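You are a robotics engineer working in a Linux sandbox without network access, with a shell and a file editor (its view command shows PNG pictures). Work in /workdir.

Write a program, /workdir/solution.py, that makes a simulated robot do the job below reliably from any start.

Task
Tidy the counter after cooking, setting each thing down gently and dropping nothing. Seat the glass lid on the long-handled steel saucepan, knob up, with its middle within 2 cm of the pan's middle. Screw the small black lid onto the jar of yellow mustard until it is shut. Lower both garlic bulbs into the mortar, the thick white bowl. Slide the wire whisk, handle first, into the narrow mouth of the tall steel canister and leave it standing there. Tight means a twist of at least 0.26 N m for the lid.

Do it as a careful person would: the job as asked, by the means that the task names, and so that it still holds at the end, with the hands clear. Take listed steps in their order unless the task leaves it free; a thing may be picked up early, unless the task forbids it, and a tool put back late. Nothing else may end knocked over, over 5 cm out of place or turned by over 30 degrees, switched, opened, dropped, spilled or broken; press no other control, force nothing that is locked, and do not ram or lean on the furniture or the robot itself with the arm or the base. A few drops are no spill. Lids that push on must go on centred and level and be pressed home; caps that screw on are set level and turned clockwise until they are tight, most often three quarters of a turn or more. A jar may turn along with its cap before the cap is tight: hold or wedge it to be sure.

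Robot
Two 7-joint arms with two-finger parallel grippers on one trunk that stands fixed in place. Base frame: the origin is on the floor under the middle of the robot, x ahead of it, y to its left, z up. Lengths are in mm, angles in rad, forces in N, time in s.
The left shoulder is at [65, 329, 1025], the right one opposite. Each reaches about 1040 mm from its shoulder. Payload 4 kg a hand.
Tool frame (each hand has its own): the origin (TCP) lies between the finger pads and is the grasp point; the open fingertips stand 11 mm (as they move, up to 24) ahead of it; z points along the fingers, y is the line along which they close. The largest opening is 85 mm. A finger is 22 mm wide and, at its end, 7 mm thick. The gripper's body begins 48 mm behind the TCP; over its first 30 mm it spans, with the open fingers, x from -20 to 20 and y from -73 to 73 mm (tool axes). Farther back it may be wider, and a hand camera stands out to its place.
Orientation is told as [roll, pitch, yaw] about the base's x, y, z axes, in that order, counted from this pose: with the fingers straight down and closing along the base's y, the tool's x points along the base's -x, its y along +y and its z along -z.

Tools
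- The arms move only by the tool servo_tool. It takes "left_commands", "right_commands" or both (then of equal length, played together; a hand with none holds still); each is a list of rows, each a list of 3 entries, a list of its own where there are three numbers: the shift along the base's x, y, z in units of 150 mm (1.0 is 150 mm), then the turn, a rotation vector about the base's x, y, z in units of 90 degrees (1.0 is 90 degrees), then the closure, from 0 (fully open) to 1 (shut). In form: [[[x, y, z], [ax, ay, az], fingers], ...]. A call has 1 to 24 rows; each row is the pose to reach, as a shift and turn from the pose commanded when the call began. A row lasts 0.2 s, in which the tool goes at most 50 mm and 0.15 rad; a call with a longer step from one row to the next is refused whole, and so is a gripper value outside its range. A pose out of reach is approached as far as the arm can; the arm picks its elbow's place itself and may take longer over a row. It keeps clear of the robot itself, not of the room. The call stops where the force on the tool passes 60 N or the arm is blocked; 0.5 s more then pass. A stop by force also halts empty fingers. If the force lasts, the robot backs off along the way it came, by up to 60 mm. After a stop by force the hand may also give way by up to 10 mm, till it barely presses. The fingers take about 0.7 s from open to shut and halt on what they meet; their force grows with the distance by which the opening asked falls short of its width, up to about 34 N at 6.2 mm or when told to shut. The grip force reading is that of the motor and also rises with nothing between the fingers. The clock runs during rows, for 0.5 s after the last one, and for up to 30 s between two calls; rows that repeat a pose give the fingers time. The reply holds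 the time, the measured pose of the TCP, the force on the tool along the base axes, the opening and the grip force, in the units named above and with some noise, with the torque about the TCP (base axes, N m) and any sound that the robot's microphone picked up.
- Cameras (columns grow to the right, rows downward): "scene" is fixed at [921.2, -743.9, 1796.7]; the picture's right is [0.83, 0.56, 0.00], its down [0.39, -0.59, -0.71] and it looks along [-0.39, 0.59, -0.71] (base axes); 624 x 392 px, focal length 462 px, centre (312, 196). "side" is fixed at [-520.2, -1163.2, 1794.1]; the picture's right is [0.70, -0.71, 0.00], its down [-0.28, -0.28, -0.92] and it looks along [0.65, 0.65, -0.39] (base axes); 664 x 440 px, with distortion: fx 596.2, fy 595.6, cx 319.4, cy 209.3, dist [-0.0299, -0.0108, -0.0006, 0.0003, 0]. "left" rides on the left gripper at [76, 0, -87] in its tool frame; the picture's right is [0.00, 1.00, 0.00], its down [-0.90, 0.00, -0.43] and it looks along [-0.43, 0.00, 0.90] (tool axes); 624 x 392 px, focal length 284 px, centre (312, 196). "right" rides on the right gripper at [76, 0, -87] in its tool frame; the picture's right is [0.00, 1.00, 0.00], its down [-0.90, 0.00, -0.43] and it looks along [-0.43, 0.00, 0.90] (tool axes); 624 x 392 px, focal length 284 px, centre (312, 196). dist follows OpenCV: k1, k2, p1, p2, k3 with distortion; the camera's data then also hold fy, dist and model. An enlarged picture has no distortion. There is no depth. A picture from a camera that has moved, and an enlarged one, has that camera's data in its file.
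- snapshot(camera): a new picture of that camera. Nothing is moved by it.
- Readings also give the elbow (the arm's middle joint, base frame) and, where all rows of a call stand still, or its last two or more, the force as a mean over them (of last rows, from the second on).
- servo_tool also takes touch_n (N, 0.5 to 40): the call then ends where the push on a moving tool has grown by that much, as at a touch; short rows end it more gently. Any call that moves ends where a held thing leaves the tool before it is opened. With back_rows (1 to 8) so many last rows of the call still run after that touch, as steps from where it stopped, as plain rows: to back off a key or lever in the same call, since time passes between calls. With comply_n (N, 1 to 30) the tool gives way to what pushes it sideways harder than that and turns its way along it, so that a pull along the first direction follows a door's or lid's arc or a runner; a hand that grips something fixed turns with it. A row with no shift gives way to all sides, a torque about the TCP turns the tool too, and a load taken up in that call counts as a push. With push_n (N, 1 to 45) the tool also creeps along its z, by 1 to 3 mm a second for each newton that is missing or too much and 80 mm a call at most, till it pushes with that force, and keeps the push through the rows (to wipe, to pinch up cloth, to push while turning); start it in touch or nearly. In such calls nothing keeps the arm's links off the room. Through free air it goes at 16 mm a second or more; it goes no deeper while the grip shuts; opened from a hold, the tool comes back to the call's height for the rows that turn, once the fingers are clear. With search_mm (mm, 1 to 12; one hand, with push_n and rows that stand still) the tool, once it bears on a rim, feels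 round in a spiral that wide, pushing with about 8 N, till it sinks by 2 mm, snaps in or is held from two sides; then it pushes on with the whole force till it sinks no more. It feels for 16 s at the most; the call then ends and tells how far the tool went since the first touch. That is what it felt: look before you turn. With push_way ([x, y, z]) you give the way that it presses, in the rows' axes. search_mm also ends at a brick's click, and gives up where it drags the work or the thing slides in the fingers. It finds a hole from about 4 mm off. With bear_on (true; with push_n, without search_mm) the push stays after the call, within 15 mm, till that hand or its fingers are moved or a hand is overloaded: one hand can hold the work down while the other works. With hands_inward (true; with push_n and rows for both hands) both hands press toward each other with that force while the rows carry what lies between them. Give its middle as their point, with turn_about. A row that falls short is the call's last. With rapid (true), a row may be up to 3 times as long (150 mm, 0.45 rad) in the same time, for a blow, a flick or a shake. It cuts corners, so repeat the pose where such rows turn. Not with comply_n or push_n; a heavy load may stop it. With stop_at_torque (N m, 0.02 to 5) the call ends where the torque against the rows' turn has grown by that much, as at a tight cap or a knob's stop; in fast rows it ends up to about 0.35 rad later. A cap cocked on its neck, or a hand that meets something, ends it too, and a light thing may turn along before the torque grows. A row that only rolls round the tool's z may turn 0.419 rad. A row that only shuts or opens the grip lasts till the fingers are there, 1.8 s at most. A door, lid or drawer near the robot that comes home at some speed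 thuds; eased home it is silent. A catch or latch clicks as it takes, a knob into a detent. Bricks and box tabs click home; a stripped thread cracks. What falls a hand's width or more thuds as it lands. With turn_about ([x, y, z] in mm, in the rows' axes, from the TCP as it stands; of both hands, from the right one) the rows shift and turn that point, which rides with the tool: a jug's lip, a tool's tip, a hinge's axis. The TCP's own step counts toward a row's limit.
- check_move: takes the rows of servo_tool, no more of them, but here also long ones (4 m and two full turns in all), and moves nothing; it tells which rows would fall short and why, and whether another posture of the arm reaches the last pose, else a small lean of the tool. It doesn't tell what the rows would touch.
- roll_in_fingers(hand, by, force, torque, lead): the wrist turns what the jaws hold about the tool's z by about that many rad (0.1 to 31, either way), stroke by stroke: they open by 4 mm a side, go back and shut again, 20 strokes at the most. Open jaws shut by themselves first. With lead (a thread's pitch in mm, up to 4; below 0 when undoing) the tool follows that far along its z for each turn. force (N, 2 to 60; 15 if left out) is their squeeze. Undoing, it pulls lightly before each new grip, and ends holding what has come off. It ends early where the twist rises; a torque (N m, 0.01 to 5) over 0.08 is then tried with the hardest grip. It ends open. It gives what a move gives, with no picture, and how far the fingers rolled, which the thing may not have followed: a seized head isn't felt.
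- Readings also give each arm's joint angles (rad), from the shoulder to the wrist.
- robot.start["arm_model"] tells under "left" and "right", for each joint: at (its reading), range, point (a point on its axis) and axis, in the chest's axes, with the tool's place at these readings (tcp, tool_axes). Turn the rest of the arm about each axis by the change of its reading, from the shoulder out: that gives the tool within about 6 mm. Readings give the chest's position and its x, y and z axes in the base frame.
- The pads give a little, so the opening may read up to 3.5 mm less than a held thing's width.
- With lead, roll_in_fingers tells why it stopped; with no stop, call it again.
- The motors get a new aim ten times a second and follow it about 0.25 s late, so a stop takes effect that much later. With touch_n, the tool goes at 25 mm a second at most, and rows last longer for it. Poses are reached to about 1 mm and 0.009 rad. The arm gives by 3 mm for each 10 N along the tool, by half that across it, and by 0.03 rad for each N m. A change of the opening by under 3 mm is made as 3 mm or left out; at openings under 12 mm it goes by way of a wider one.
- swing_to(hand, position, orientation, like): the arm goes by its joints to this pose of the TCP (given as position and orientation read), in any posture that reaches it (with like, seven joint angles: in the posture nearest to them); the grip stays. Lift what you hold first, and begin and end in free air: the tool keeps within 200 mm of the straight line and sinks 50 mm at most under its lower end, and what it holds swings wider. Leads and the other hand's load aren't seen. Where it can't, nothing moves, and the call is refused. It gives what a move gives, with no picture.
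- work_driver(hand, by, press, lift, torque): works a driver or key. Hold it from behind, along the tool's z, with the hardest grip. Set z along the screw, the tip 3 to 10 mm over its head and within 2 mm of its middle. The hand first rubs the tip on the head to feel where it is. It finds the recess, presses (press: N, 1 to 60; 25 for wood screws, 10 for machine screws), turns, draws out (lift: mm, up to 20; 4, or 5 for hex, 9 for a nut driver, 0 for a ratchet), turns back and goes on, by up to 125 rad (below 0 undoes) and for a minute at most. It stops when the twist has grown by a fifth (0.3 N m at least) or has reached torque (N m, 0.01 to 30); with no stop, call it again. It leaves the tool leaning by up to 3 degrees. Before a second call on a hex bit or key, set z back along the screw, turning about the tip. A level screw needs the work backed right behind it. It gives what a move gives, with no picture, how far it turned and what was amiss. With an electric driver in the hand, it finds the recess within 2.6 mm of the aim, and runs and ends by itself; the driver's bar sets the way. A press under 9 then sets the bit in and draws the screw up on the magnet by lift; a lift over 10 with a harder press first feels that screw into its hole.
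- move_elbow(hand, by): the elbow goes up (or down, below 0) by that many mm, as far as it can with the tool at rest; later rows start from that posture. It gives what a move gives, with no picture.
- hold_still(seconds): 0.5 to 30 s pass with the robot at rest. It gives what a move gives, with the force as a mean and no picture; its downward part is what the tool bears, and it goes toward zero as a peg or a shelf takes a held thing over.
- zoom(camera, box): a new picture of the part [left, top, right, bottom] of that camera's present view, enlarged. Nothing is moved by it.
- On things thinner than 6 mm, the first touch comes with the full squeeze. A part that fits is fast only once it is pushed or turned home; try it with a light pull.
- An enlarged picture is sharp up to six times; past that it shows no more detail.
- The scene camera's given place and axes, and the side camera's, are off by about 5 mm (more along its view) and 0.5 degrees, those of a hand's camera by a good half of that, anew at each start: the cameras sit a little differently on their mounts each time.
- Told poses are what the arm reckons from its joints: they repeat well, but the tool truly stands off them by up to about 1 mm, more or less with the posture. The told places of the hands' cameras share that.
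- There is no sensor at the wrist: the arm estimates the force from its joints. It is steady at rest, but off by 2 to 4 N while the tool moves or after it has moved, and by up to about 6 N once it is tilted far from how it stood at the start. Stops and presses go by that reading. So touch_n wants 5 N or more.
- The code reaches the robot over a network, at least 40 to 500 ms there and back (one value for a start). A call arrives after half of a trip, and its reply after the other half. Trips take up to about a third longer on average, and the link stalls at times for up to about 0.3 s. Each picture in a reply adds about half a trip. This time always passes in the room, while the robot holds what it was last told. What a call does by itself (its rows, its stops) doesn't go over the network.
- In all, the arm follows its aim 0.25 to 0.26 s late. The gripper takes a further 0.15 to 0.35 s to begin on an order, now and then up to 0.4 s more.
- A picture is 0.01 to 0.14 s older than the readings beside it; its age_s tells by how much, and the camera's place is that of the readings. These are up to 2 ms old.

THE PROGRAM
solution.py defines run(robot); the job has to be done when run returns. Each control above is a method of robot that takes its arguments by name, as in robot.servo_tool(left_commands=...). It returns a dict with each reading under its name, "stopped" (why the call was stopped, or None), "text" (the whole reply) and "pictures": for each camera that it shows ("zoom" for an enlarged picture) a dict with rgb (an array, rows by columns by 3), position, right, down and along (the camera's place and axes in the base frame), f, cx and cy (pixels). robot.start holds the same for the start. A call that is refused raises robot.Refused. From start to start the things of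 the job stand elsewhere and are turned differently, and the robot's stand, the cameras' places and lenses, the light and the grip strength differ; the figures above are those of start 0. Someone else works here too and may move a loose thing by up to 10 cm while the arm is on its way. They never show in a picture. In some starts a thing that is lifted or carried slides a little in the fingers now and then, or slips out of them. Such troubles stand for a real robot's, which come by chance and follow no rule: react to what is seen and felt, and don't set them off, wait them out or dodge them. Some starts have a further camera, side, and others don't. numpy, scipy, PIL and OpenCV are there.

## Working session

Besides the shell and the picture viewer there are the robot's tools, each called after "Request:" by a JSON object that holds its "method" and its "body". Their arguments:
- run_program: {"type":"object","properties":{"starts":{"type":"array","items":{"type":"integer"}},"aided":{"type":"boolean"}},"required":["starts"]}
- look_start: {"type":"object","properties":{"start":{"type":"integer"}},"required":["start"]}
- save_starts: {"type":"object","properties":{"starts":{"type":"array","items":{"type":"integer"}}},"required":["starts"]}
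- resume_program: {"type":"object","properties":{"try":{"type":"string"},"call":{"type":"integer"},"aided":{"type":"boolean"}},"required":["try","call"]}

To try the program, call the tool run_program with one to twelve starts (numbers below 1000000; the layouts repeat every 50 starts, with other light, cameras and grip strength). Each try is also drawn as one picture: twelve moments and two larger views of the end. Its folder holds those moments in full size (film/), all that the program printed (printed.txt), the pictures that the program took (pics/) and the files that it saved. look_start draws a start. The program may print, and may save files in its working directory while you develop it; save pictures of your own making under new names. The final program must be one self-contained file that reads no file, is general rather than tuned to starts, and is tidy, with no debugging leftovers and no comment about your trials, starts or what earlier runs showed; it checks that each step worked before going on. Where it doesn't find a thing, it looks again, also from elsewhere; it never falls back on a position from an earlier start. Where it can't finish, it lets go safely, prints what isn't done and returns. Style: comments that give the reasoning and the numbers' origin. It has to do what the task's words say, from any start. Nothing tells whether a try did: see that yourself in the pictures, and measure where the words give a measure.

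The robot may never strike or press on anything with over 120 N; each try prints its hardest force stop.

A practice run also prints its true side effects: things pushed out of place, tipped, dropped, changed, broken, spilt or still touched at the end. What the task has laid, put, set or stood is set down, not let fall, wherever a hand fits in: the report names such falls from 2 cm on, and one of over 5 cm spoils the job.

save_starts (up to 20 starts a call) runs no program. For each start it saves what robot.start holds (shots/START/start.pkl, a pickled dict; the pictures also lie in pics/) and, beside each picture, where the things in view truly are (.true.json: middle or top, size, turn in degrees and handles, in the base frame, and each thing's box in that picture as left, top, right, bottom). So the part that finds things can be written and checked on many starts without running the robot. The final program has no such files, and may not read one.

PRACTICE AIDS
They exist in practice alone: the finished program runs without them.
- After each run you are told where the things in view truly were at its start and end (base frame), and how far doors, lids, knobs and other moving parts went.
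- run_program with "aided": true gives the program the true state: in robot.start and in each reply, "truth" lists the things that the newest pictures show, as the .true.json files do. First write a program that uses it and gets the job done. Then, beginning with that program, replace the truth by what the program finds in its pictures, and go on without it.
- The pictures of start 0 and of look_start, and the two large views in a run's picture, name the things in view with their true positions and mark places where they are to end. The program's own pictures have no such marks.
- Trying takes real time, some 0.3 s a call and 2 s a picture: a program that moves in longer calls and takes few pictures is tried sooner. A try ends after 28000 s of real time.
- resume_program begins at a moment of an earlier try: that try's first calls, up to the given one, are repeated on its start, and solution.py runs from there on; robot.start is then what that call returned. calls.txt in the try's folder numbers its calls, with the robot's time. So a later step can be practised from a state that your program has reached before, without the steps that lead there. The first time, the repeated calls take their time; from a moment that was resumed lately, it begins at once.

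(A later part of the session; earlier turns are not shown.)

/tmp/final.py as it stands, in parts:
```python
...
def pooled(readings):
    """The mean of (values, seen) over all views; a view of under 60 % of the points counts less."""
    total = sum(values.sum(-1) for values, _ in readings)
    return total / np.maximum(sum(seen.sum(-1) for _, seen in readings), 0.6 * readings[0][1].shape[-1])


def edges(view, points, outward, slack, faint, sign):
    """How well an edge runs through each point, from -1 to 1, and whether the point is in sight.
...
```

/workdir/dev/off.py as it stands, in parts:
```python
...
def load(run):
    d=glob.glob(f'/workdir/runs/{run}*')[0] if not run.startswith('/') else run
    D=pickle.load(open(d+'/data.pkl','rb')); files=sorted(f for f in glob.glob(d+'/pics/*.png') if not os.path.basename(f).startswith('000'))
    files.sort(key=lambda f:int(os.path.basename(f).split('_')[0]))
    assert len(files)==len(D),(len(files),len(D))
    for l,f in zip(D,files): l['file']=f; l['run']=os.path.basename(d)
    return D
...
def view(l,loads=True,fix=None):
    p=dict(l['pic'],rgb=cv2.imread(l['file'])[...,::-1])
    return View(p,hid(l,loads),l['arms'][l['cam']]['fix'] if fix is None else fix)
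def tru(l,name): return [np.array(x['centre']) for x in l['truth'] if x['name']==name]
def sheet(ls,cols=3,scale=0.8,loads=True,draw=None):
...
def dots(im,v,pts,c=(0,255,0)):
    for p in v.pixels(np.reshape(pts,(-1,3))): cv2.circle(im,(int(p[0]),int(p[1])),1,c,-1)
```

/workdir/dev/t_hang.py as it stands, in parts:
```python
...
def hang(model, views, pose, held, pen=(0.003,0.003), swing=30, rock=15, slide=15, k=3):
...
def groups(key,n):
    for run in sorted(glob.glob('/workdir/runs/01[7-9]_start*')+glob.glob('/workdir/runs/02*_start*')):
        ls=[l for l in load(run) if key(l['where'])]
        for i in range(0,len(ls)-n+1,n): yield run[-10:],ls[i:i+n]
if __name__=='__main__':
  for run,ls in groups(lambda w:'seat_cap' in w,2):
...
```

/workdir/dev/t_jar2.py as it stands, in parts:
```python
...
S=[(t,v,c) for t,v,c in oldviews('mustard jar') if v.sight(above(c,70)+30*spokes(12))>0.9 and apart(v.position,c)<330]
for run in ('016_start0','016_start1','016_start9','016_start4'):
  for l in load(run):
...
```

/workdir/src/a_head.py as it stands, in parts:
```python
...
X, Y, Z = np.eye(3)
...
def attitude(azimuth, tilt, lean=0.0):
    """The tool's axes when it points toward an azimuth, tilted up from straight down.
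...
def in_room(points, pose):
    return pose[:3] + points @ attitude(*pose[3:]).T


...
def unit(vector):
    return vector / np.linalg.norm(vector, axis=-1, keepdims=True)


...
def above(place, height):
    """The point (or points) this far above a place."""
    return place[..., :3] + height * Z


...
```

```bash
cd /workdir; cat > /tmp/a.py <<'E'
exec(open('dev/t_hang.py').read().split("if __name__")[0])
LS=[];H={}
for run,ls in groups(lambda w:w.endswith('insert_whisk>views>pictures'),3):
    pose=ls[0]['arms']['right']['pose']; t=tru(ls[1],'whisk')[0]; V=[view(l,False) for l in ls]; ax=Z@attitude(*pose[3:]); held=(10*Z-212*ax,ax)
    out=[]
    for vs in (V,V[:1],V[1:2],V[2:],V[1:]):
        s,h,b=hang(like_whisk,vs,pose,held); out.append(f"{s:.2f} {b.round(0)} e{(in_room(h[0]+147*h[1],pose)-t).round(1)}")
        if vs is V: 
            for l in ls: H[id(l)]=(in_room(h[0],pose),attitude(*pose[3:])@h[1])
    print(run,'\n   '.join(out)); LS+=ls
def draw(im,v,l):
    b,w=H[id(l)]; dots(im,v,b+np.linspace(0,294,20)[:,None]*w)
sheet([LS[i] for i in (0,3,1,4,2,5)],cols=2,scale=1.0,loads=False,draw=draw)
E
python3 /tmp/a.py
```

```text
017_start0 0.71 [ 3. -1.  6. -1.] e[-1.2  0.4 -2.4]
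   0.31 [ 4. -1.  6.  0.] e[ 0.5  1.7 -2.3]
   0.00 [0. 0. 0. 0.] e[-1.4 -1.3 -8. ]
   0.00 [0. 0. 0. 0.] e[-1.4 -1.3 -8. ]
   0.00 [0. 0. 0. 0.] e[-1.4 -1.3 -8. ]
017_start4 0.53 [  1.  -5. -11.  -2.] e[-4.8  2.3 -6.9]
   0.20 [28.  5. -5. -9.] e[16.6 16.7  5.8]
   0.00 [0. 0. 0. 0.] e[-0.  -0.8  4.4]
   0.00 [0. 0. 0. 0.] e[-0.  -0.8  4.4]
   0.00 [0. 0. 0. 0.] e[-0.  -0.8  4.4]
```

View /tmp/m1.png

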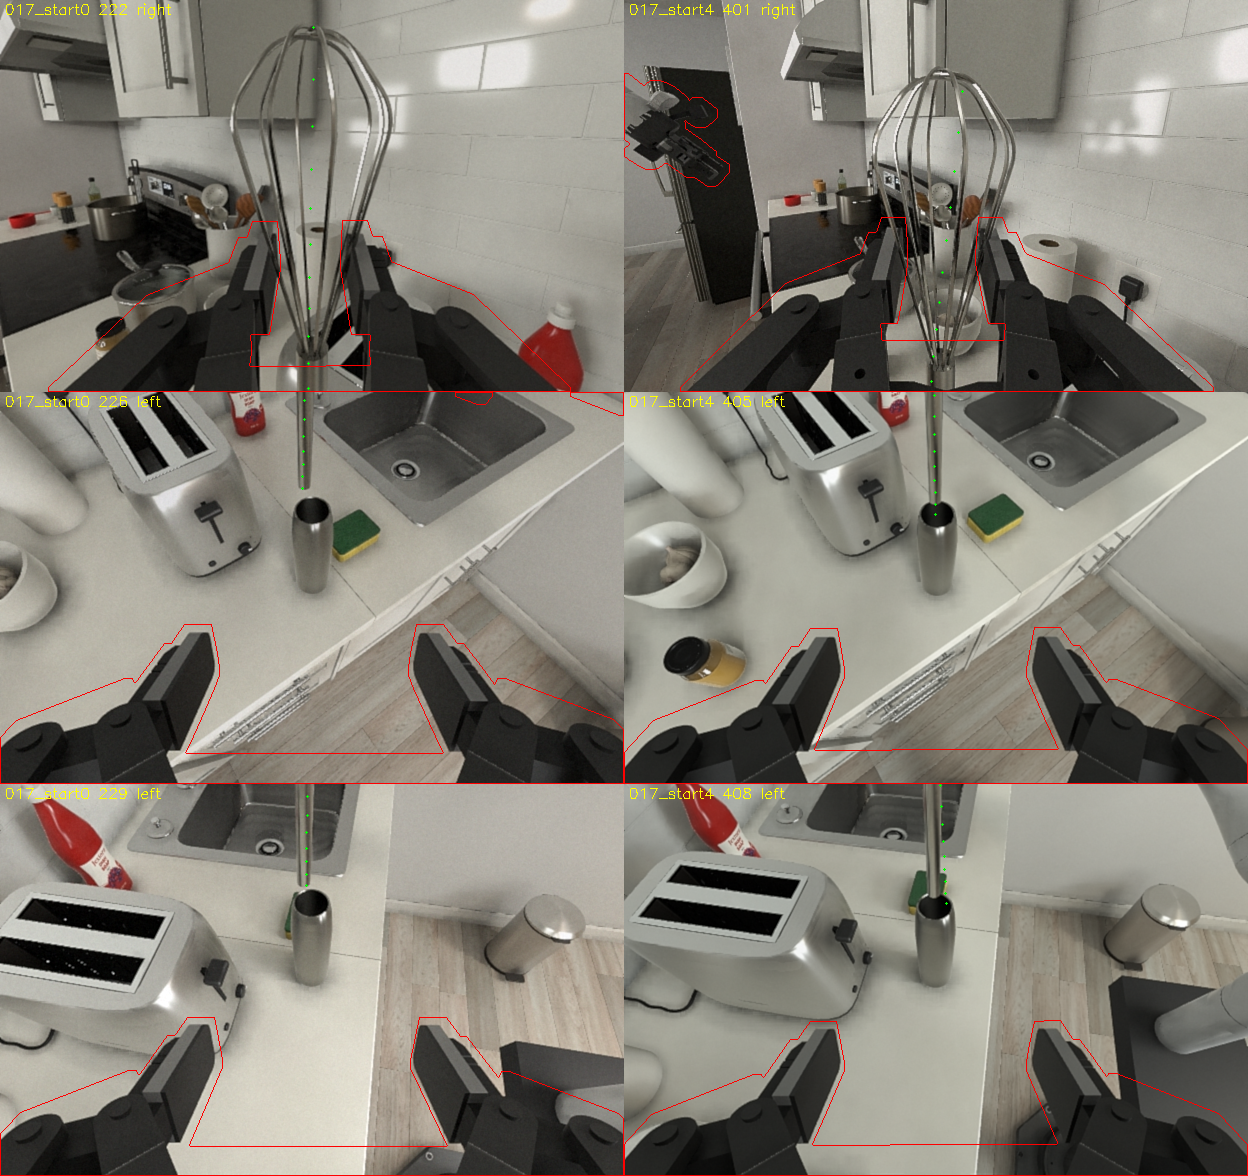

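```bash
cd /workdir; cat > dev/t_handle.py <<'E'
exec(open('dev/t_hang.py').read().split("if __name__")[0])
def mk(r=6.5,faint=0.03,mode=0,end=0):
    def m(views,butts,slack):
        R=[];E=[]
        for view in views:
            side=unit(np.cross(Z,butts-view.position))[:,None]; line=above(butts[:,None],np.linspace(4,150,20)[:,None])
            a,b=[edges(view,line+r*s,np.broadcast_to(s,line.shape),slack,faint,0) for s in (side,-side)]
            if mode==0: R.append(((a[0]+b[0])/2,a[1]))
            elif mode==1: R.append((np.minimum(a[0],b[0]),a[1]))
            else:
                c,d=[edges(view,line+r*s,np.broadcast_to(s,line.shape),slack,faint,1) for s in (side,-side)]
                R.append(((np.minimum(a[0],b[0])+np.maximum(np.minimum(c[0],d[0]),0))/2,a[1]))
            line=above(butts[:,None],np.linspace(-16,-6,3)[:,None])
            a,b=[edges(view,line+r*s,np.broadcast_to(s,line.shape),slack,faint,0) for s in (side,-side)]
            E.append((np.minimum(a[0],b[0]),a[1]))
        return np.mean([pooled([x]) for x in R],0)-end*pooled(E)
    return m
G=list(groups(lambda w:w.endswith('insert_whisk>views>pictures'),3))
for run in ('015_start0','016_start0','016_start9'):
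    ls=[l for l in load(run) if l['where'].endswith('sheathe_whisk>pictures')][:3]
    if len(ls)==3: G.append((run,[ls[2],ls[0],ls[1]]))
if __name__=='__main__':
  for kw in (dict(),dict(mode=1),dict(mode=2),dict(mode=2,r=7.5),dict(mode=2,r=7,faint=0.06,end=0.1)):
    print(kw)
    for run,ls in G:
        pose=ls[0]['arms']['right']['pose']; T=[x for x in ls[1]['truth']+ls[0]['truth'] if x['name']=='whisk'][0]; t=np.array(T['centre']); V=[view(l,False) for l in ls[1:]]; ax=Z@attitude(*pose[3:]); held=(10*Z-212*ax,ax)
        s,h,b=hang(mk(**kw),V,pose,held,pen=(0.004,0.004),k=2); w=attitude(*pose[3:])@h[1]
        print(f"   {run} {s:.2f} {b.round(0)} e{(in_room(h[0]+147*h[1],pose)-t).round(1)} tilt {np.degrees(np.arccos(w[2])):.1f} true {T['tilt']}")
E
python3 dev/t_handle.py
```

```text
{}
   017_start0 0.90 [1. 1. 3. 4.] e[ 3.1  1.1 -4. ] tilt 1.4 true 2
   017_start4 0.91 [-1.  1. -3.  2.] e[1.9 0.2 2.1] tilt 1.2 true 0
   015_start0 0.92 [1. 0. 1. 4.] e[ 3.1 -0.1 -2.6] tilt 0.7 true 1
   016_start0 0.92 [-0.  0.  0.  2.] e[ 2.2  0.8 -2.1] tilt 0.4 true 0
   016_start9 0.91 [ 1. -0. -1.  0.] e[-0.1  0.2 -1.7] tilt 1.0 true 1
{'mode': 1}
   017_start0 0.85 [1. 0. 3. 5.] e[ 3.1  1.7 -4.3] tilt 0.9 true 2
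   017_start4 0.83 [ 1.  1. -0. -3.] e[-0.2 -2.6  3.3] tilt 1.6 true 0
   015_start0 0.89 [-1. -0.  1.  7.] e[ 4.5  1.2 -2.5] tilt 0.8 true 1
   016_start0 0.88 [-0.  0.  0.  2.] e[ 2.1  0.9 -2.1] tilt 0.3 true 0
   016_start9 0.86 [ 2. -0.  4. -1.] e[-0.4 -0.6  2.8] tilt 1.9 true 1
{'mode': 2}
   017_start0 0.72 [ 1.  1. -0.  4.] e[ 3.2  1.5 -7.7] tilt 1.1 true 2
   017_start4 0.73 [ 1.  0. -0. -3.] e[-0.4 -2.5  3.5] tilt 1.3 true 0
   015_start0 0.75 [-1. -0.  1.  7.] e[ 4.4  1.2 -2.4] tilt 0.7 true 1
   016_start0 0.73 [-0.  0. -5.  2.] e[ 2.2  0.9 -7.3] tilt 0.5 true 0
   016_start9 0.79 [ 1. -0.  6. -0.] e[-0.2 -0.8  5.3] tilt 1.4 true 1
{'mode': 2, 'r': 7.5}
   017_start0 0.70 [ 2.  1. -1. -0.] e[ 0.7 -0.6 -8.7] tilt 2.2 true 2
   017_start4 0.71 [ 0.  0. -1.  0.] e[ 0.5 -0.6  3.9] tilt 0.3 true 0
   015_start0 0.73 [1. 0. 3. 1.] e[ 0.7 -0.6 -1.2] tilt 1.3 true 1
   016_start0 0.70 [ 0.  0. -4. -1.] e[ 0.5 -0.4 -7.2] tilt 0.2 true 0
   016_start9 0.79 [ 0.  0. -2.  2.] e[ 0.6  0.5 -2.2] tilt 0.2 true 1
{'mode': 2, 'r': 7, 'faint': 0.06, 'end': 0.1}
   017_start0 0.67 [ 2.  1. -0.  1.] e[ 1.3 -0.1 -8.3] tilt 2.0 true 2
   017_start4 0.70 [ 1.  0. -3. -2.] e[-0.4 -1.5  0.9] tilt 0.7 true 0
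   015_start0 0.73 [ 1. -0.  2.  3.] e[ 1.9  0.4 -2. ] tilt 0.7 true 1
   016_start0 0.66 [ 0.  0. -5. -2.] e[ 0.5 -0.9 -8.1] tilt 0.6 true 0
   016_start9 0.77 [ 1. -0. -1. -0.] e[-0.2 -0.3 -1.8] tilt 1.2 true 1
```

```bash
cd /workdir && wc -l src/*.py && cat src/a_head.py src/b_vision.py
```

```text
  148 src/a_head.py
  146 src/b_vision.py
  153 src/c_models.py
   41 src/d_calib.py
  132 src/e_arm.py
  365 src/f_world.py
  417 src/g_steps.py
 1402 total
"""Tidy the counter: glass lid on the pan, cap on the jar, garlic in the mortar, whisk in the canister.

The things are found by matching their measured outlines to the pictures of the two hand cameras.
Each is looked at again just before the hand commits to it, and each step is checked afterwards.
Lengths are in mm and angles in degrees, unless a name or a comment says otherwise.
"""
import contextlib
import copy

import cv2
import numpy as np
from scipy.spatial.transform import Rotation

# Sizes, measured on the things themselves; heights count from the counter's top.
COUNTER = 915.0
LID_RADIUS, KNOB_RADIUS, KNOB_HEIGHT = 90.0, 20.3, 52.0
PAN_RADIUS, PAN_HEIGHT = 89.0, 97.0
LID_RISE = 86.0                  # the seated glass lid lies this far above the counter
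JAR_RADIUS, JAR_HEIGHT = 30.0, 86.0
CAP_RADIUS, CAP_HEIGHT = 25.5, 13.0
CAP_RISE = 79.0                  # the black lid on the jar's neck, before it is screwed down by 3
GARLIC_RADIUS, GARLIC_MIDDLE = 24.0, 19.0
MORTAR_RADIUS, MORTAR_BORE, MORTAR_HEIGHT, MORTAR_FLOOR = 70.0, 61.0, 91.0, 30.0
CANISTER_RADIUS, CANISTER_HEIGHT, MOUTH_RADIUS = 29.0, 180.0, 20.4
WHISK_LENGTH, HANDLE_LENGTH, HANDLE_RADIUS = 294.0, 161.0, 9.0
TOASTER_HEIGHT = 190.0

X, Y, Z = np.eye(3)
CAMERA = np.array([76.0, 0.0, -87.0])    # in the tool frame


# ---------------------------------------------------------------- geometry

def turn(axis, degrees):
    """The rotation matrix for a turn about a unit axis."""
    return Rotation.from_rotvec(np.radians(degrees) * np.asarray(axis, float)).as_matrix()


FINGERS_DOWN = np.diag([-1.0, 1.0, -1.0])  # the tool's axes at orientation [0, 0, 0]


def attitude(azimuth, tilt, lean=0.0):
    """The tool's axes when it points toward an azimuth, tilted up from straight down.

    The camera is then on the far, upper side, where it sees the counter ahead of the fingers.
    lean rolls the whole sideways, about the level line toward the azimuth.
    """
    return turn(Z, azimuth) @ turn(X, lean) @ turn(Y, -tilt) @ turn(Z, 180) @ FINGERS_DOWN


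def pose_at(point, azimuth, tilt, lean=0.0, held=(0, 0, 0)):
    """A pose is [x, y, z, azimuth, tilt, lean]; this one brings a point of the tool frame to a point."""
    return np.array([*(point - attitude(azimuth, tilt, lean) @ held), azimuth, tilt, lean])


def plumb(point, azimuth, held):
    """The pose that stands a held thing upright on a point; held is its foot and axis in the tool frame."""
    foot, axis = held
    return pose_at(point, azimuth, *np.degrees([np.arctan2(axis[0], -axis[2]), -np.arcsin(axis[1])]), held=foot)


def shifted(pose, shift):
    return pose + [*shift, 0, 0, 0]


def backed(pose, distance):
    return shifted(pose, -distance * attitude(*pose[3:])[:, 2])


def in_room(points, pose):
    return pose[:3] + points @ attitude(*pose[3:]).T


def in_tool(points, pose):
    return (points - pose[:3]) @ attitude(*pose[3:])


def heading(degrees):
    return np.array([np.cos(np.radians(degrees)), np.sin(np.radians(degrees)), 0.0])


def bearing(vector):
    return float(np.degrees(np.arctan2(vector[1], vector[0])))


def unit(vector):
    return vector / np.linalg.norm(vector, axis=-1, keepdims=True)


def apart(a, b):
    """The distance between two places as seen from above."""
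    return float(np.hypot(a[0] - b[0], a[1] - b[1]))


def above(place, height):
    """The point (or points) this far above a place."""
    return place[..., :3] + height * Z


def spokes(count):
    """Level unit vectors all round."""
    angles = np.arange(count) * 2 * np.pi / count
    return np.stack([np.cos(angles), np.sin(angles), np.zeros(count)], -1)


def grid(*axes):
    return np.stack(np.meshgrid(*axes, indexing="ij"), -1).reshape(-1, len(axes))


def box_points(low, high, spacing=9.0):
    """Points on the faces of a box."""
    low, high = np.minimum(low, high), np.maximum(low, high)
    points = grid(*[np.linspace(a, b, int((b - a) / spacing) + 2) for a, b in zip(low, high)])
    return points[(np.isclose(points, low) | np.isclose(points, high)).any(1)]


def tube_points(start, end, radius, spacing=20.0):
    """Points on the side of a cylinder."""
    along = unit(end - start)
    side = unit(np.cross(along, X if abs(along[0]) < 0.8 else Y))
    ring = radius * spokes(12)[:, :2] @ np.array([side, np.cross(along, side)])
    centres = np.linspace(start, end, int(np.linalg.norm(end - start) / spacing) + 2)
    return (centres[:, None] + ring).reshape(-1, 3)


def fingertip(opening):
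    """How far the tips stand ahead of the TCP: they swing on 57 mm links, from 11 (open) to 25."""
    return np.sqrt(57.0 ** 2 - (opening / 2 - 4.9) ** 2) - 32.0


def hand_parts(opening):
    """The hand's convex parts as points in the tool frame, measured from pictures of it."""
    tip, half = fingertip(opening), opening / 2
    parts = [box_points([-20, -43, -105], [20, 43, -48]),        # palm
             box_points([65, -15, -117], [98, 15, -85]),         # camera
             box_points([35, -45, -173], [76, 45, -137]),        # the module behind the camera
             box_points([-58, -25, -122], [-38, 25, -85]),       # the box opposite the camera
             tube_points(-105 * Z, -165 * Z, 38), tube_points(-165 * Z, -310 * Z, 45)]
    rear = [np.interp(opening, [0, 51, 85], table) for table in ([57, 66, 68], [-70, -81, -92])]
    for side in (np.array([1, 1, 1]), np.array([1, -1, 1])):
        parts.append(side * box_points([-11, half, tip - 37], [11, half + 7.5, tip]))      # pad
        parts.append(side * box_points([-8, half + 6, tip - 40], [8, half + 12.5, tip - 8]))
        outline = np.concatenate([np.linspace([half + 12.5, tip - 35], [half + 31, tip - 46], 4),
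                                  np.linspace([half + 31, tip - 46], rear, 6)])
        knuckle = np.linspace([half + 7, tip - 38], [20, -62], 6)
        parts.append(side * np.array([[x, y, z] for reach, line in ((13.5, outline), (19.5, knuckle))
                                      for x in (-reach, 0, reach) for y, z in line]))
    return parts


# ---------------------------------------------------------------- pictures

def sample(image, pixels):
    """The image's values at any array of pixel places; zero outside the picture."""
    flat = pixels.reshape(-1, 2).astype(np.float32) - 0.5
    padded = np.pad(flat, ((0, -len(flat) % 512), (0, 0))).reshape(-1, 512, 2)
    values = cv2.remap(image, padded, None, cv2.INTER_LINEAR, borderMode=cv2.BORDER_CONSTANT)
    return values.reshape(-1, image.shape[2])[:len(flat)].reshape(*pixels.shape[:-1], -1)


class View:
    """One picture, to be read at points of the room. What the robot itself hides is left out."""

    def __init__(self, picture, hidden=(), fix=(0, 0, 0, 0)):
        """fix corrects the told camera: a shift along its own axes and a roll about its view."""
        axes = np.array([picture["right"], picture["down"], picture["along"]], float)
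        self.position = np.array(picture["position"], float) + np.array(fix[:3]) @ axes
        self.axes = turn(Z, fix[3]) @ axes
        self.focal, self.centre = picture["f"], np.array([picture["cx"], picture["cy"]], float)
        rgb = picture["rgb"].astype(np.float32) + 8   # the offset keeps the grain in black harmless
        clear = np.ones(rgb.shape[:2], np.uint8)
        for part in hidden:
            part = part[(part - self.position) @ self.axes[2] > 10]
            if len(part) > 2:
                outline = np.clip(self.pixels(part), -5000, 5000).astype(np.int32)
                cv2.fillConvexPoly(clear, cv2.convexHull(outline), 0)
        self.clear = cv2.erode(clear, np.ones((9, 9), np.uint8)).astype(np.float32)
        # The counter fills most of the brighter half of a picture, so it sets what counts as
        # white and as neutral, whatever the camera's gain and colour cast.
        light = rgb.mean(2)
        bright = light >= np.median(light)
        self.light = light / np.median(light[bright])
        logs = np.log(cv2.GaussianBlur(rgb, (0, 0), 1.2))
        warmth = logs[..., 0] - (logs[..., 1] + logs[..., 2]) / 2
        self.warmth = warmth - np.median(warmth[bright])
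        yellow = logs[..., 1] - logs[..., 2]
        self.yellow = yellow - np.median(yellow[bright])
        self.layers = {}

    def pixels(self, points):
        local = (points - self.position[..., None, :]) @ np.swapaxes(self.axes, -1, -2)
        return self.centre + self.focal * local[..., :2] / np.maximum(local[..., 2:], 1e-3)

    def upright(self, feet, axes):
        """The view as from each of many leaning things: one of them stands upright at the origin."""
        across = unit(np.cross(axes, X))
        frames = np.stack([np.cross(across, axes), across, axes], -1)
        view = copy.copy(self)
        view.position, view.axes = ((self.position - feet)[:, None] @ frames)[:, 0], self.axes @ frames
        return view

    def sight(self, points):
        """The share of these points that lie in the picture and are not behind the robot."""
        return float(sample(self.stuff("black"), self.pixels(points))[..., 1].mean())

    def slopes(self, blur):
        """The brightness gradient, scaled so that it reads as the height of a step."""
        blur = round(2 * max(1.0, blur)) / 2
        if blur not in self.layers:
            soft = cv2.GaussianBlur(self.light, (0, 0), blur)
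            gain = 2.5 * np.hypot(blur, 0.8) / 8
            self.layers[blur] = np.dstack([gain * cv2.Sobel(soft, cv2.CV_32F, 1, 0),
                                           gain * cv2.Sobel(soft, cv2.CV_32F, 0, 1),
                                           self.clear]).astype(np.float32)
        return self.layers[blur]

    def stuff(self, name):
        """How much each pixel looks like a material, from 0 to 1."""
        if name not in self.layers:
            # Against the counter, garlic is warmer by 0.05 to 0.08 and mustard by over 0.25;
            # black plastic has under a third of its brightness and steel about two thirds.
            share = {"black": lambda: (0.48 - self.light) / 0.15,
                     "light": lambda: self.light / 1.5,
                     "mustard": lambda: (np.minimum(self.warmth, self.yellow) - 0.12) / 0.13,
                     "garlic": lambda: np.minimum(np.minimum((self.warmth - 0.02) / 0.03,
                                                             (0.19 - self.warmth) / 0.05),
                                                  (self.light - 0.45) / 0.15)}[name]()
            self.layers[name] = np.dstack([np.clip(share, 0, 1) * self.clear, self.clear]).astype(np.float32)
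        return self.layers[name]


def pooled(readings):
    """The mean of (values, seen) over all views; a view of under 60 % of the points counts less."""
    total = sum(values.sum(-1) for values, _ in readings)
    return total / np.maximum(sum(seen.sum(-1) for _, seen in readings), 0.6 * readings[0][1].shape[-1])


def edges(view, points, outward, slack, faint, sign):
    """How well an edge runs through each point, from -1 to 1, and whether the point is in sight.

    outward is the outline's normal at each point, slack the misfit (mm) to be forgiven and faint
    the step in brightness that counts as half an edge. With sign +1 the outer side must be the
    brighter, with -1 the darker; with 0 either will do.
    """
    pixels = view.pixels(points)
    normal = unit(view.pixels(points + 0.5 * outward) - pixels + 1e-6)
    distance = np.median(np.linalg.norm(points[:, 0] - view.position, axis=-1))
    found = sample(view.slopes(0.5 * slack * view.focal / distance), pixels)
    across = (found[..., :2] * normal).sum(-1)
    power = (found[..., :2] ** 2).sum(-1)
    if sign:
        value = sign * across / np.sqrt(power + 3 * faint ** 2)
    else:
        value = (2 * across ** 2 - power) / (power + faint ** 2)
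    return value * found[..., 2], found[..., 2]


def share(views, points, name):
    """The share of these points (last axis but one) that show a material."""
    found = [sample(view.stuff(name), view.pixels(points)) for view in views]
    return pooled([(values[..., 0], values[..., 1]) for values in found])


def rim(views, centres, radius, slack, faint, sign=0):
    """How well level circles about these centres match edges in the pictures."""
    outward = spokes(48 if radius > 40 else 24)
    return pooled([edges(view, centres[:, None] + radius * outward, outward, slack, faint, sign) for view in views])


def drum(views, places, radius, height, slack, faint):
    """How well the outline of a dark, flat cylinder matches: the lower rim near, the upper one far."""
    outward, readings = spokes(32), []
    for view in views:
        far = ((view.position - places)[:, None] * outward).sum(-1, keepdims=True) < radius
        readings.append(edges(view, places[:, None] + far * height * Z + radius * outward, outward, slack, faint, +1))
    return pooled(readings)


def disc(views, centres, radius, name):
    """The share of level discs about these centres that shows a material."""
    return share(views, centres[:, None] + radius * np.concatenate([spokes(10), spokes(5) / 2]), name)


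def climb(score, guess, steps, finest):
    """Refine a guess on ever finer grids, until the first step has shrunk to finest."""
    guess, steps = np.array(guess, float), np.array(steps, float)
    offsets = grid(*[np.arange(-2, 3) if step else [0] for step in steps])
    while True:
        tried = guess + offsets * steps
        scores = score(tried, steps[0])
        guess = tried[np.argmax(scores)]
        if steps[0] <= finest:
            return guess, float(scores.max())
        steps = steps / 2
```

```bash
cd /workdir && cat src/c_models.py src/d_calib.py
```

```text
# ---------------------------------------------------------------- what the things look like
# A place is the middle of a thing's underside. Each model scores rows of candidate places from
# about 0 (nothing there) to 1; slack is the misfit (mm) that it forgives.

def like_cap(views, places, slack):
    return disc(views, above(places, 12), 20, "black") * drum(views, places, 25, 12, slack, 0.12)


def like_band(views, places, slack):
    # The glass lid's steel band, which is all that shows of it while the fingers hide the knob.
    return (rim(views, above(places, 12), 82.5, slack, 0.05) + rim(views, above(places, 9), 90, slack, 0.05)) / 2


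def like_lid(views, places, slack):
    knob = above(places, 55)
    knob = disc(views, knob, 16, "black") * rim(views, knob, KNOB_RADIUS, slack, 0.08, +1)
    band = rim(views, above(places, 12), 82.5, max(slack, 3), 0.05)   # the steel band's inner edge
    return knob * np.clip(0.3 + 1.4 * band, 0, 1)


def like_pan(views, places, slack):
    # The flared lip's two edges, round an inside that is darker than the counter.
    slack = max(slack, 2)
    lip = rim(views, above(places, 93), 88, slack, 0.05) + rim(views, above(places, 84), 85, slack, 0.05, +1)
    return lip / 2 * np.clip((0.95 - 1.5 * disc(views, above(places, 60), 60, "light")) / 0.15, 0.3, 1)


def like_mortar(views, places, slack):
    # The rim is out of round by 2 mm and barely brighter than the counter, hence the wide slack
    # and the low threshold. Being white all through tells it from the pan and the glass lid.
    slack = max(slack, 3)
    lip = rim(views, above(places, 90), 67.5, slack, 0.02) + rim(views, above(places, 82), 63, slack, 0.02, +1)
    dark = share(views, above(places, 90)[:, None] + 65 * spokes(24), "black")
    return lip / 2 * (1 - dark) * (1 - disc(views, above(places, 70), 50, "black")) ** 2


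def like_canister(views, places, slack):
    mouth = above(places, CANISTER_HEIGHT)
    return disc(views, mouth, 16, "black") * rim(views, mouth, MOUTH_RADIUS, slack, 0.1, +1)


def like_jar(views, places, slack):
    # Mustard shows over the label, from 54 to 66 up; the glass lip is a thin dark ring at 84.
    slack, lip = max(slack, 2), above(places, 84)
    filling = np.minimum(disc(views, above(places, 58), 20, "mustard") / 0.75, 1)
    around = share(views, above(places, 56)[:, None] + 38 * spokes(16), "mustard")
    glass = (rim(views, lip, 22.8 + slack / 4, slack, 0.05, +1) + rim(views, lip, 20.3 - slack / 4, slack, 0.05, -1)
             + rim(views, above(places, 54), 29, slack, 0.05, +1))
    return filling * (1 - around) * (0.42 + 0.26 * glass)


def like_garlic(views, places, slack):
    # The floor is as warm as garlic, so the paler ground and the ring of shade round it count too.
    middle, slack = above(places, 14), max(slack, 3)
    ground = share(views, middle[:, None] + 28 * spokes(16), "garlic")
    shade = rim(views, middle, 22, slack, 0.03, -1) + rim(views, above(places, 10), 28, slack, 0.02, +1)
    return disc(views, middle, 19, "garlic") * (1 - 0.8 * ground) * np.maximum(0.2 + 0.65 * shade, 0)


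def like_toaster(views, places, slack):
    # Only an obstacle: two black slots in its top, 166 by 32, running away from the robot.
    top = above(places, TOASTER_HEIGHT)[:, None]
    slots = grid(np.linspace(-76, 76, 7), [-38, -18, 18, 38], [0])
    steel = np.concatenate([grid(np.linspace(-76, 76, 5), [-56, 0, 56], [0]),
                            grid([-102, -94, 94], [-36, -20, 20, 36], [0])])
    return share(views, top + slots, "black") * (1 - share(views, top + steel, "black")) ** 2


def like_whisk(views, butts, slack, ways=Z, handle_shows=True):
    """Scores whisks that run from these butts along these unit vectors."""
    ways = np.broadcast_to(ways, butts.shape)
    # The wires' outline: distance from the butt, half width.
    profile = np.array([[172, 5.5], [187, 9.5], [202, 13.5], [217, 17.5], [232, 21.5], [247, 25.3],
                        [262, 27.5], [274, 24.5], [285, 16], [291, 7]])
    slope = np.gradient(profile, axis=0)
    slope /= np.linalg.norm(slope, axis=1, keepdims=True)
    stations = np.linspace(8, HANDLE_LENGTH - 8, 8)
    handle, wires = [], []
    for view in views:
        side = unit(np.cross(ways, butts + 150 * ways - view.position))[:, None]
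        side = np.concatenate([side, -side], 1)[:, :, None]
        butt, way = butts[:, None, None], ways[:, None, None]

        def match(points, outward, faint, sign):
            outward = np.broadcast_to(outward, points.shape)
            shape = len(butts), -1, 3
            return edges(view, points.reshape(shape), outward.reshape(shape), slack, faint, sign)

        handle.append(match(butt + stations[:, None] * way + 6.5 * side, side, 0.03, 0))
        wires.append(match(butt + profile[:, :1] * way + (profile[:, 1:] + 0.4 * slack + 0.5) * side,
                           slope[:, :1] * side - slope[:, 1:] * way, 0.02, +1))
    return pooled(wires) * (np.sqrt(np.maximum(pooled(handle), 0)) if handle_shows else 1)


def lying(places):
    """Butts and ways of whisks that lie at these places, each with its heading as a fourth number.

    The whisk rests on its butt and its wires, so it rises by 4 degrees.
    """
    angle = np.radians(places[..., 3])
    ways = unit(np.stack([np.cos(angle), np.sin(angle), np.full(angle.shape, 0.075)], -1))
    return above(places, 19) - WHISK_LENGTH / 2 * ways, ways


def like_lying_whisk(views, places, slack):
    butts, ways = lying(places)
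    return like_whisk(views, butts, max(slack, 2), ways)


def whisk_guesses(views, low, high):
    """Places worth trying for a whisk: with its shade, the handle is a dark bar on the counter."""
    middle, span, guesses = np.add(low, high) / 2, apart(low, high) / 2, []
    for angle in range(-90, 90, 5):
        along, across = heading(angle), heading(angle + 90)
        places = [*middle, COUNTER] + grid(np.arange(-span, span, 36), np.arange(-span, span, 5)) @ [along, across]
        places = places[((places[:, :2] > low) & (places[:, :2] < high)).all(1)]
        line = above(places, 12)[:, None] + np.linspace(-50, 50, 4)[:, None] * along
        left, centre, right = [share(views, line + offset * across, "light") for offset in (24, 0, -24)]
        darker = np.minimum(left, right) - centre - np.abs(left - right) / 2
        guesses += [[*(bar + shift * heading(way)), way] for bar in places[np.argsort(-darker)[:6]]
                    for way in (angle, angle - np.copysign(180, angle)) for shift in range(30, 110, 10)]
    return np.array(guesses)


def hanging(model, views, pose, held):
    """How a thing hangs in the fingers now, as (score, (foot, axis)), given how it hung before."""
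    foot, axis = held

    def slid(rows):
        # It can swing about the pads' middles, rock across them, and slide along them both ways.
        turns = Rotation.from_rotvec(rows[:, :2] @ [Y, unit(np.cross(Y, axis))], degrees=True)
        return 10 * Z + turns.apply(foot - 10 * Z) + rows[:, 2:] @ [X, Z], turns.apply(axis)

    def score(rows, step):
        feet, axes = slid(rows)
        upright = [view.upright(in_room(feet, pose), axes @ attitude(*pose[3:]).T) for view in views]
        # Where the pictures cannot tell, the smaller slide is the likelier.
        return model(upright, np.zeros_like(feet), max(3 * step, 1.5)) - 0.003 * np.linalg.norm(rows, axis=1)

    coarse = grid(np.arange(-30, 30.1, 1.5), np.arange(-15, 15.1, 1.5), *[np.arange(-15, 15.1, 5)] * 2)
    scores = np.concatenate([score(part, 1.5) for part in np.array_split(coarse, 10)])
    best, value = climb(score, coarse[np.argmax(scores)], [1, 1, 2.5, 2.5], 0.1)
    return value, tuple(part[0] for part in slid(best[None]))


def front_edge(views):
    """Where the counter begins (x): the wooden floor shows before it, with the colour of garlic."""
    xs = np.arange(300, 650, 3.0)
    line = grid(xs, np.linspace(-400, 300, 30), [COUNTER]).reshape(len(xs), -1, 3)
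    floor = [share(views, line + offset * X, "garlic") for offset in (-18, -8, 8, 18)]
    return float(xs[np.argmax(floor[0] + floor[1] - floor[2] - floor[3])])


def camera_fix(picture, opening):
    """A hand camera's mounting error, from where the open fingertips show in its picture.

    The told camera is off by some 3 mm, more than the cap or the mortar forgives. The pads' dark
    outline has a known place and lies about as far away as the things to be gripped. The picture's
    camera must be given in the tool frame.
    """
    view, tip, half = View(picture), fingertip(opening), opening / 2
    lines = (([-11, half, tip - 29], [-11, half, tip - 6], -Y),                  # the pad's far edge
             ([-5, half, tip], [6, half, tip], -Y),                              # its end
             ([10, half + 2, tip - 2.1], [10, half + 5, tip - 2.1], Z),          # its rounded near corner
             ([11, half + 6.25, tip - 8], [11, half + 6.25, tip - 4], Y))        # its back

    def finger(fixes, slack, side):
        total = 0
        for start, end, outward in lines:
            points = np.linspace(start, end, 10)
            points = np.array([points, points + unit(np.subtract(end, start)), points + outward]) * [1, side, 1]
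            local = (points - view.position) @ view.axes.T - fixes[:, None, None, :3]
            # Picture places as complex numbers, so that a roll is a product.
            flat = (local[..., 0] + 1j * local[..., 1]) / local[..., 2] \
                * np.exp(1j * np.radians(fixes[:, 3]))[:, None, None]
            normal = 1j * (flat[:, 1] - flat[:, 0])
            normal *= np.sign((normal.conj() * (flat[:, 2] - flat[:, 0])).real) / abs(normal)
            pixels = view.centre + view.focal * np.stack([flat[:, 0].real, flat[:, 0].imag], -1)
            slope = sample(view.slopes(2 * slack), pixels)
            total = total + (slope[..., 0] * normal.real + slope[..., 1] * normal.imag).mean(-1)
        return np.maximum(total, 0)

    # Searching along the line of sight to the fingers, 1 in 4 below the camera's own axis, keeps
    # their place in the picture and their size apart.
    shear = np.eye(4)
    shear[2, 1] = 0.25

    def score(tried, slack):
        return finger(tried @ shear, slack, 1) * finger(tried @ shear, slack, -1)

    coarse = grid(*[np.arange(-8, 8.1, 0.8)] * 2, np.arange(-12, 12.1, 1.5), [0])
    return climb(score, coarse[np.argmax(score(coarse, 1.0))], [0.5, 0.5, 1.0, 0.25], 0.04)[0] @ shear
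```

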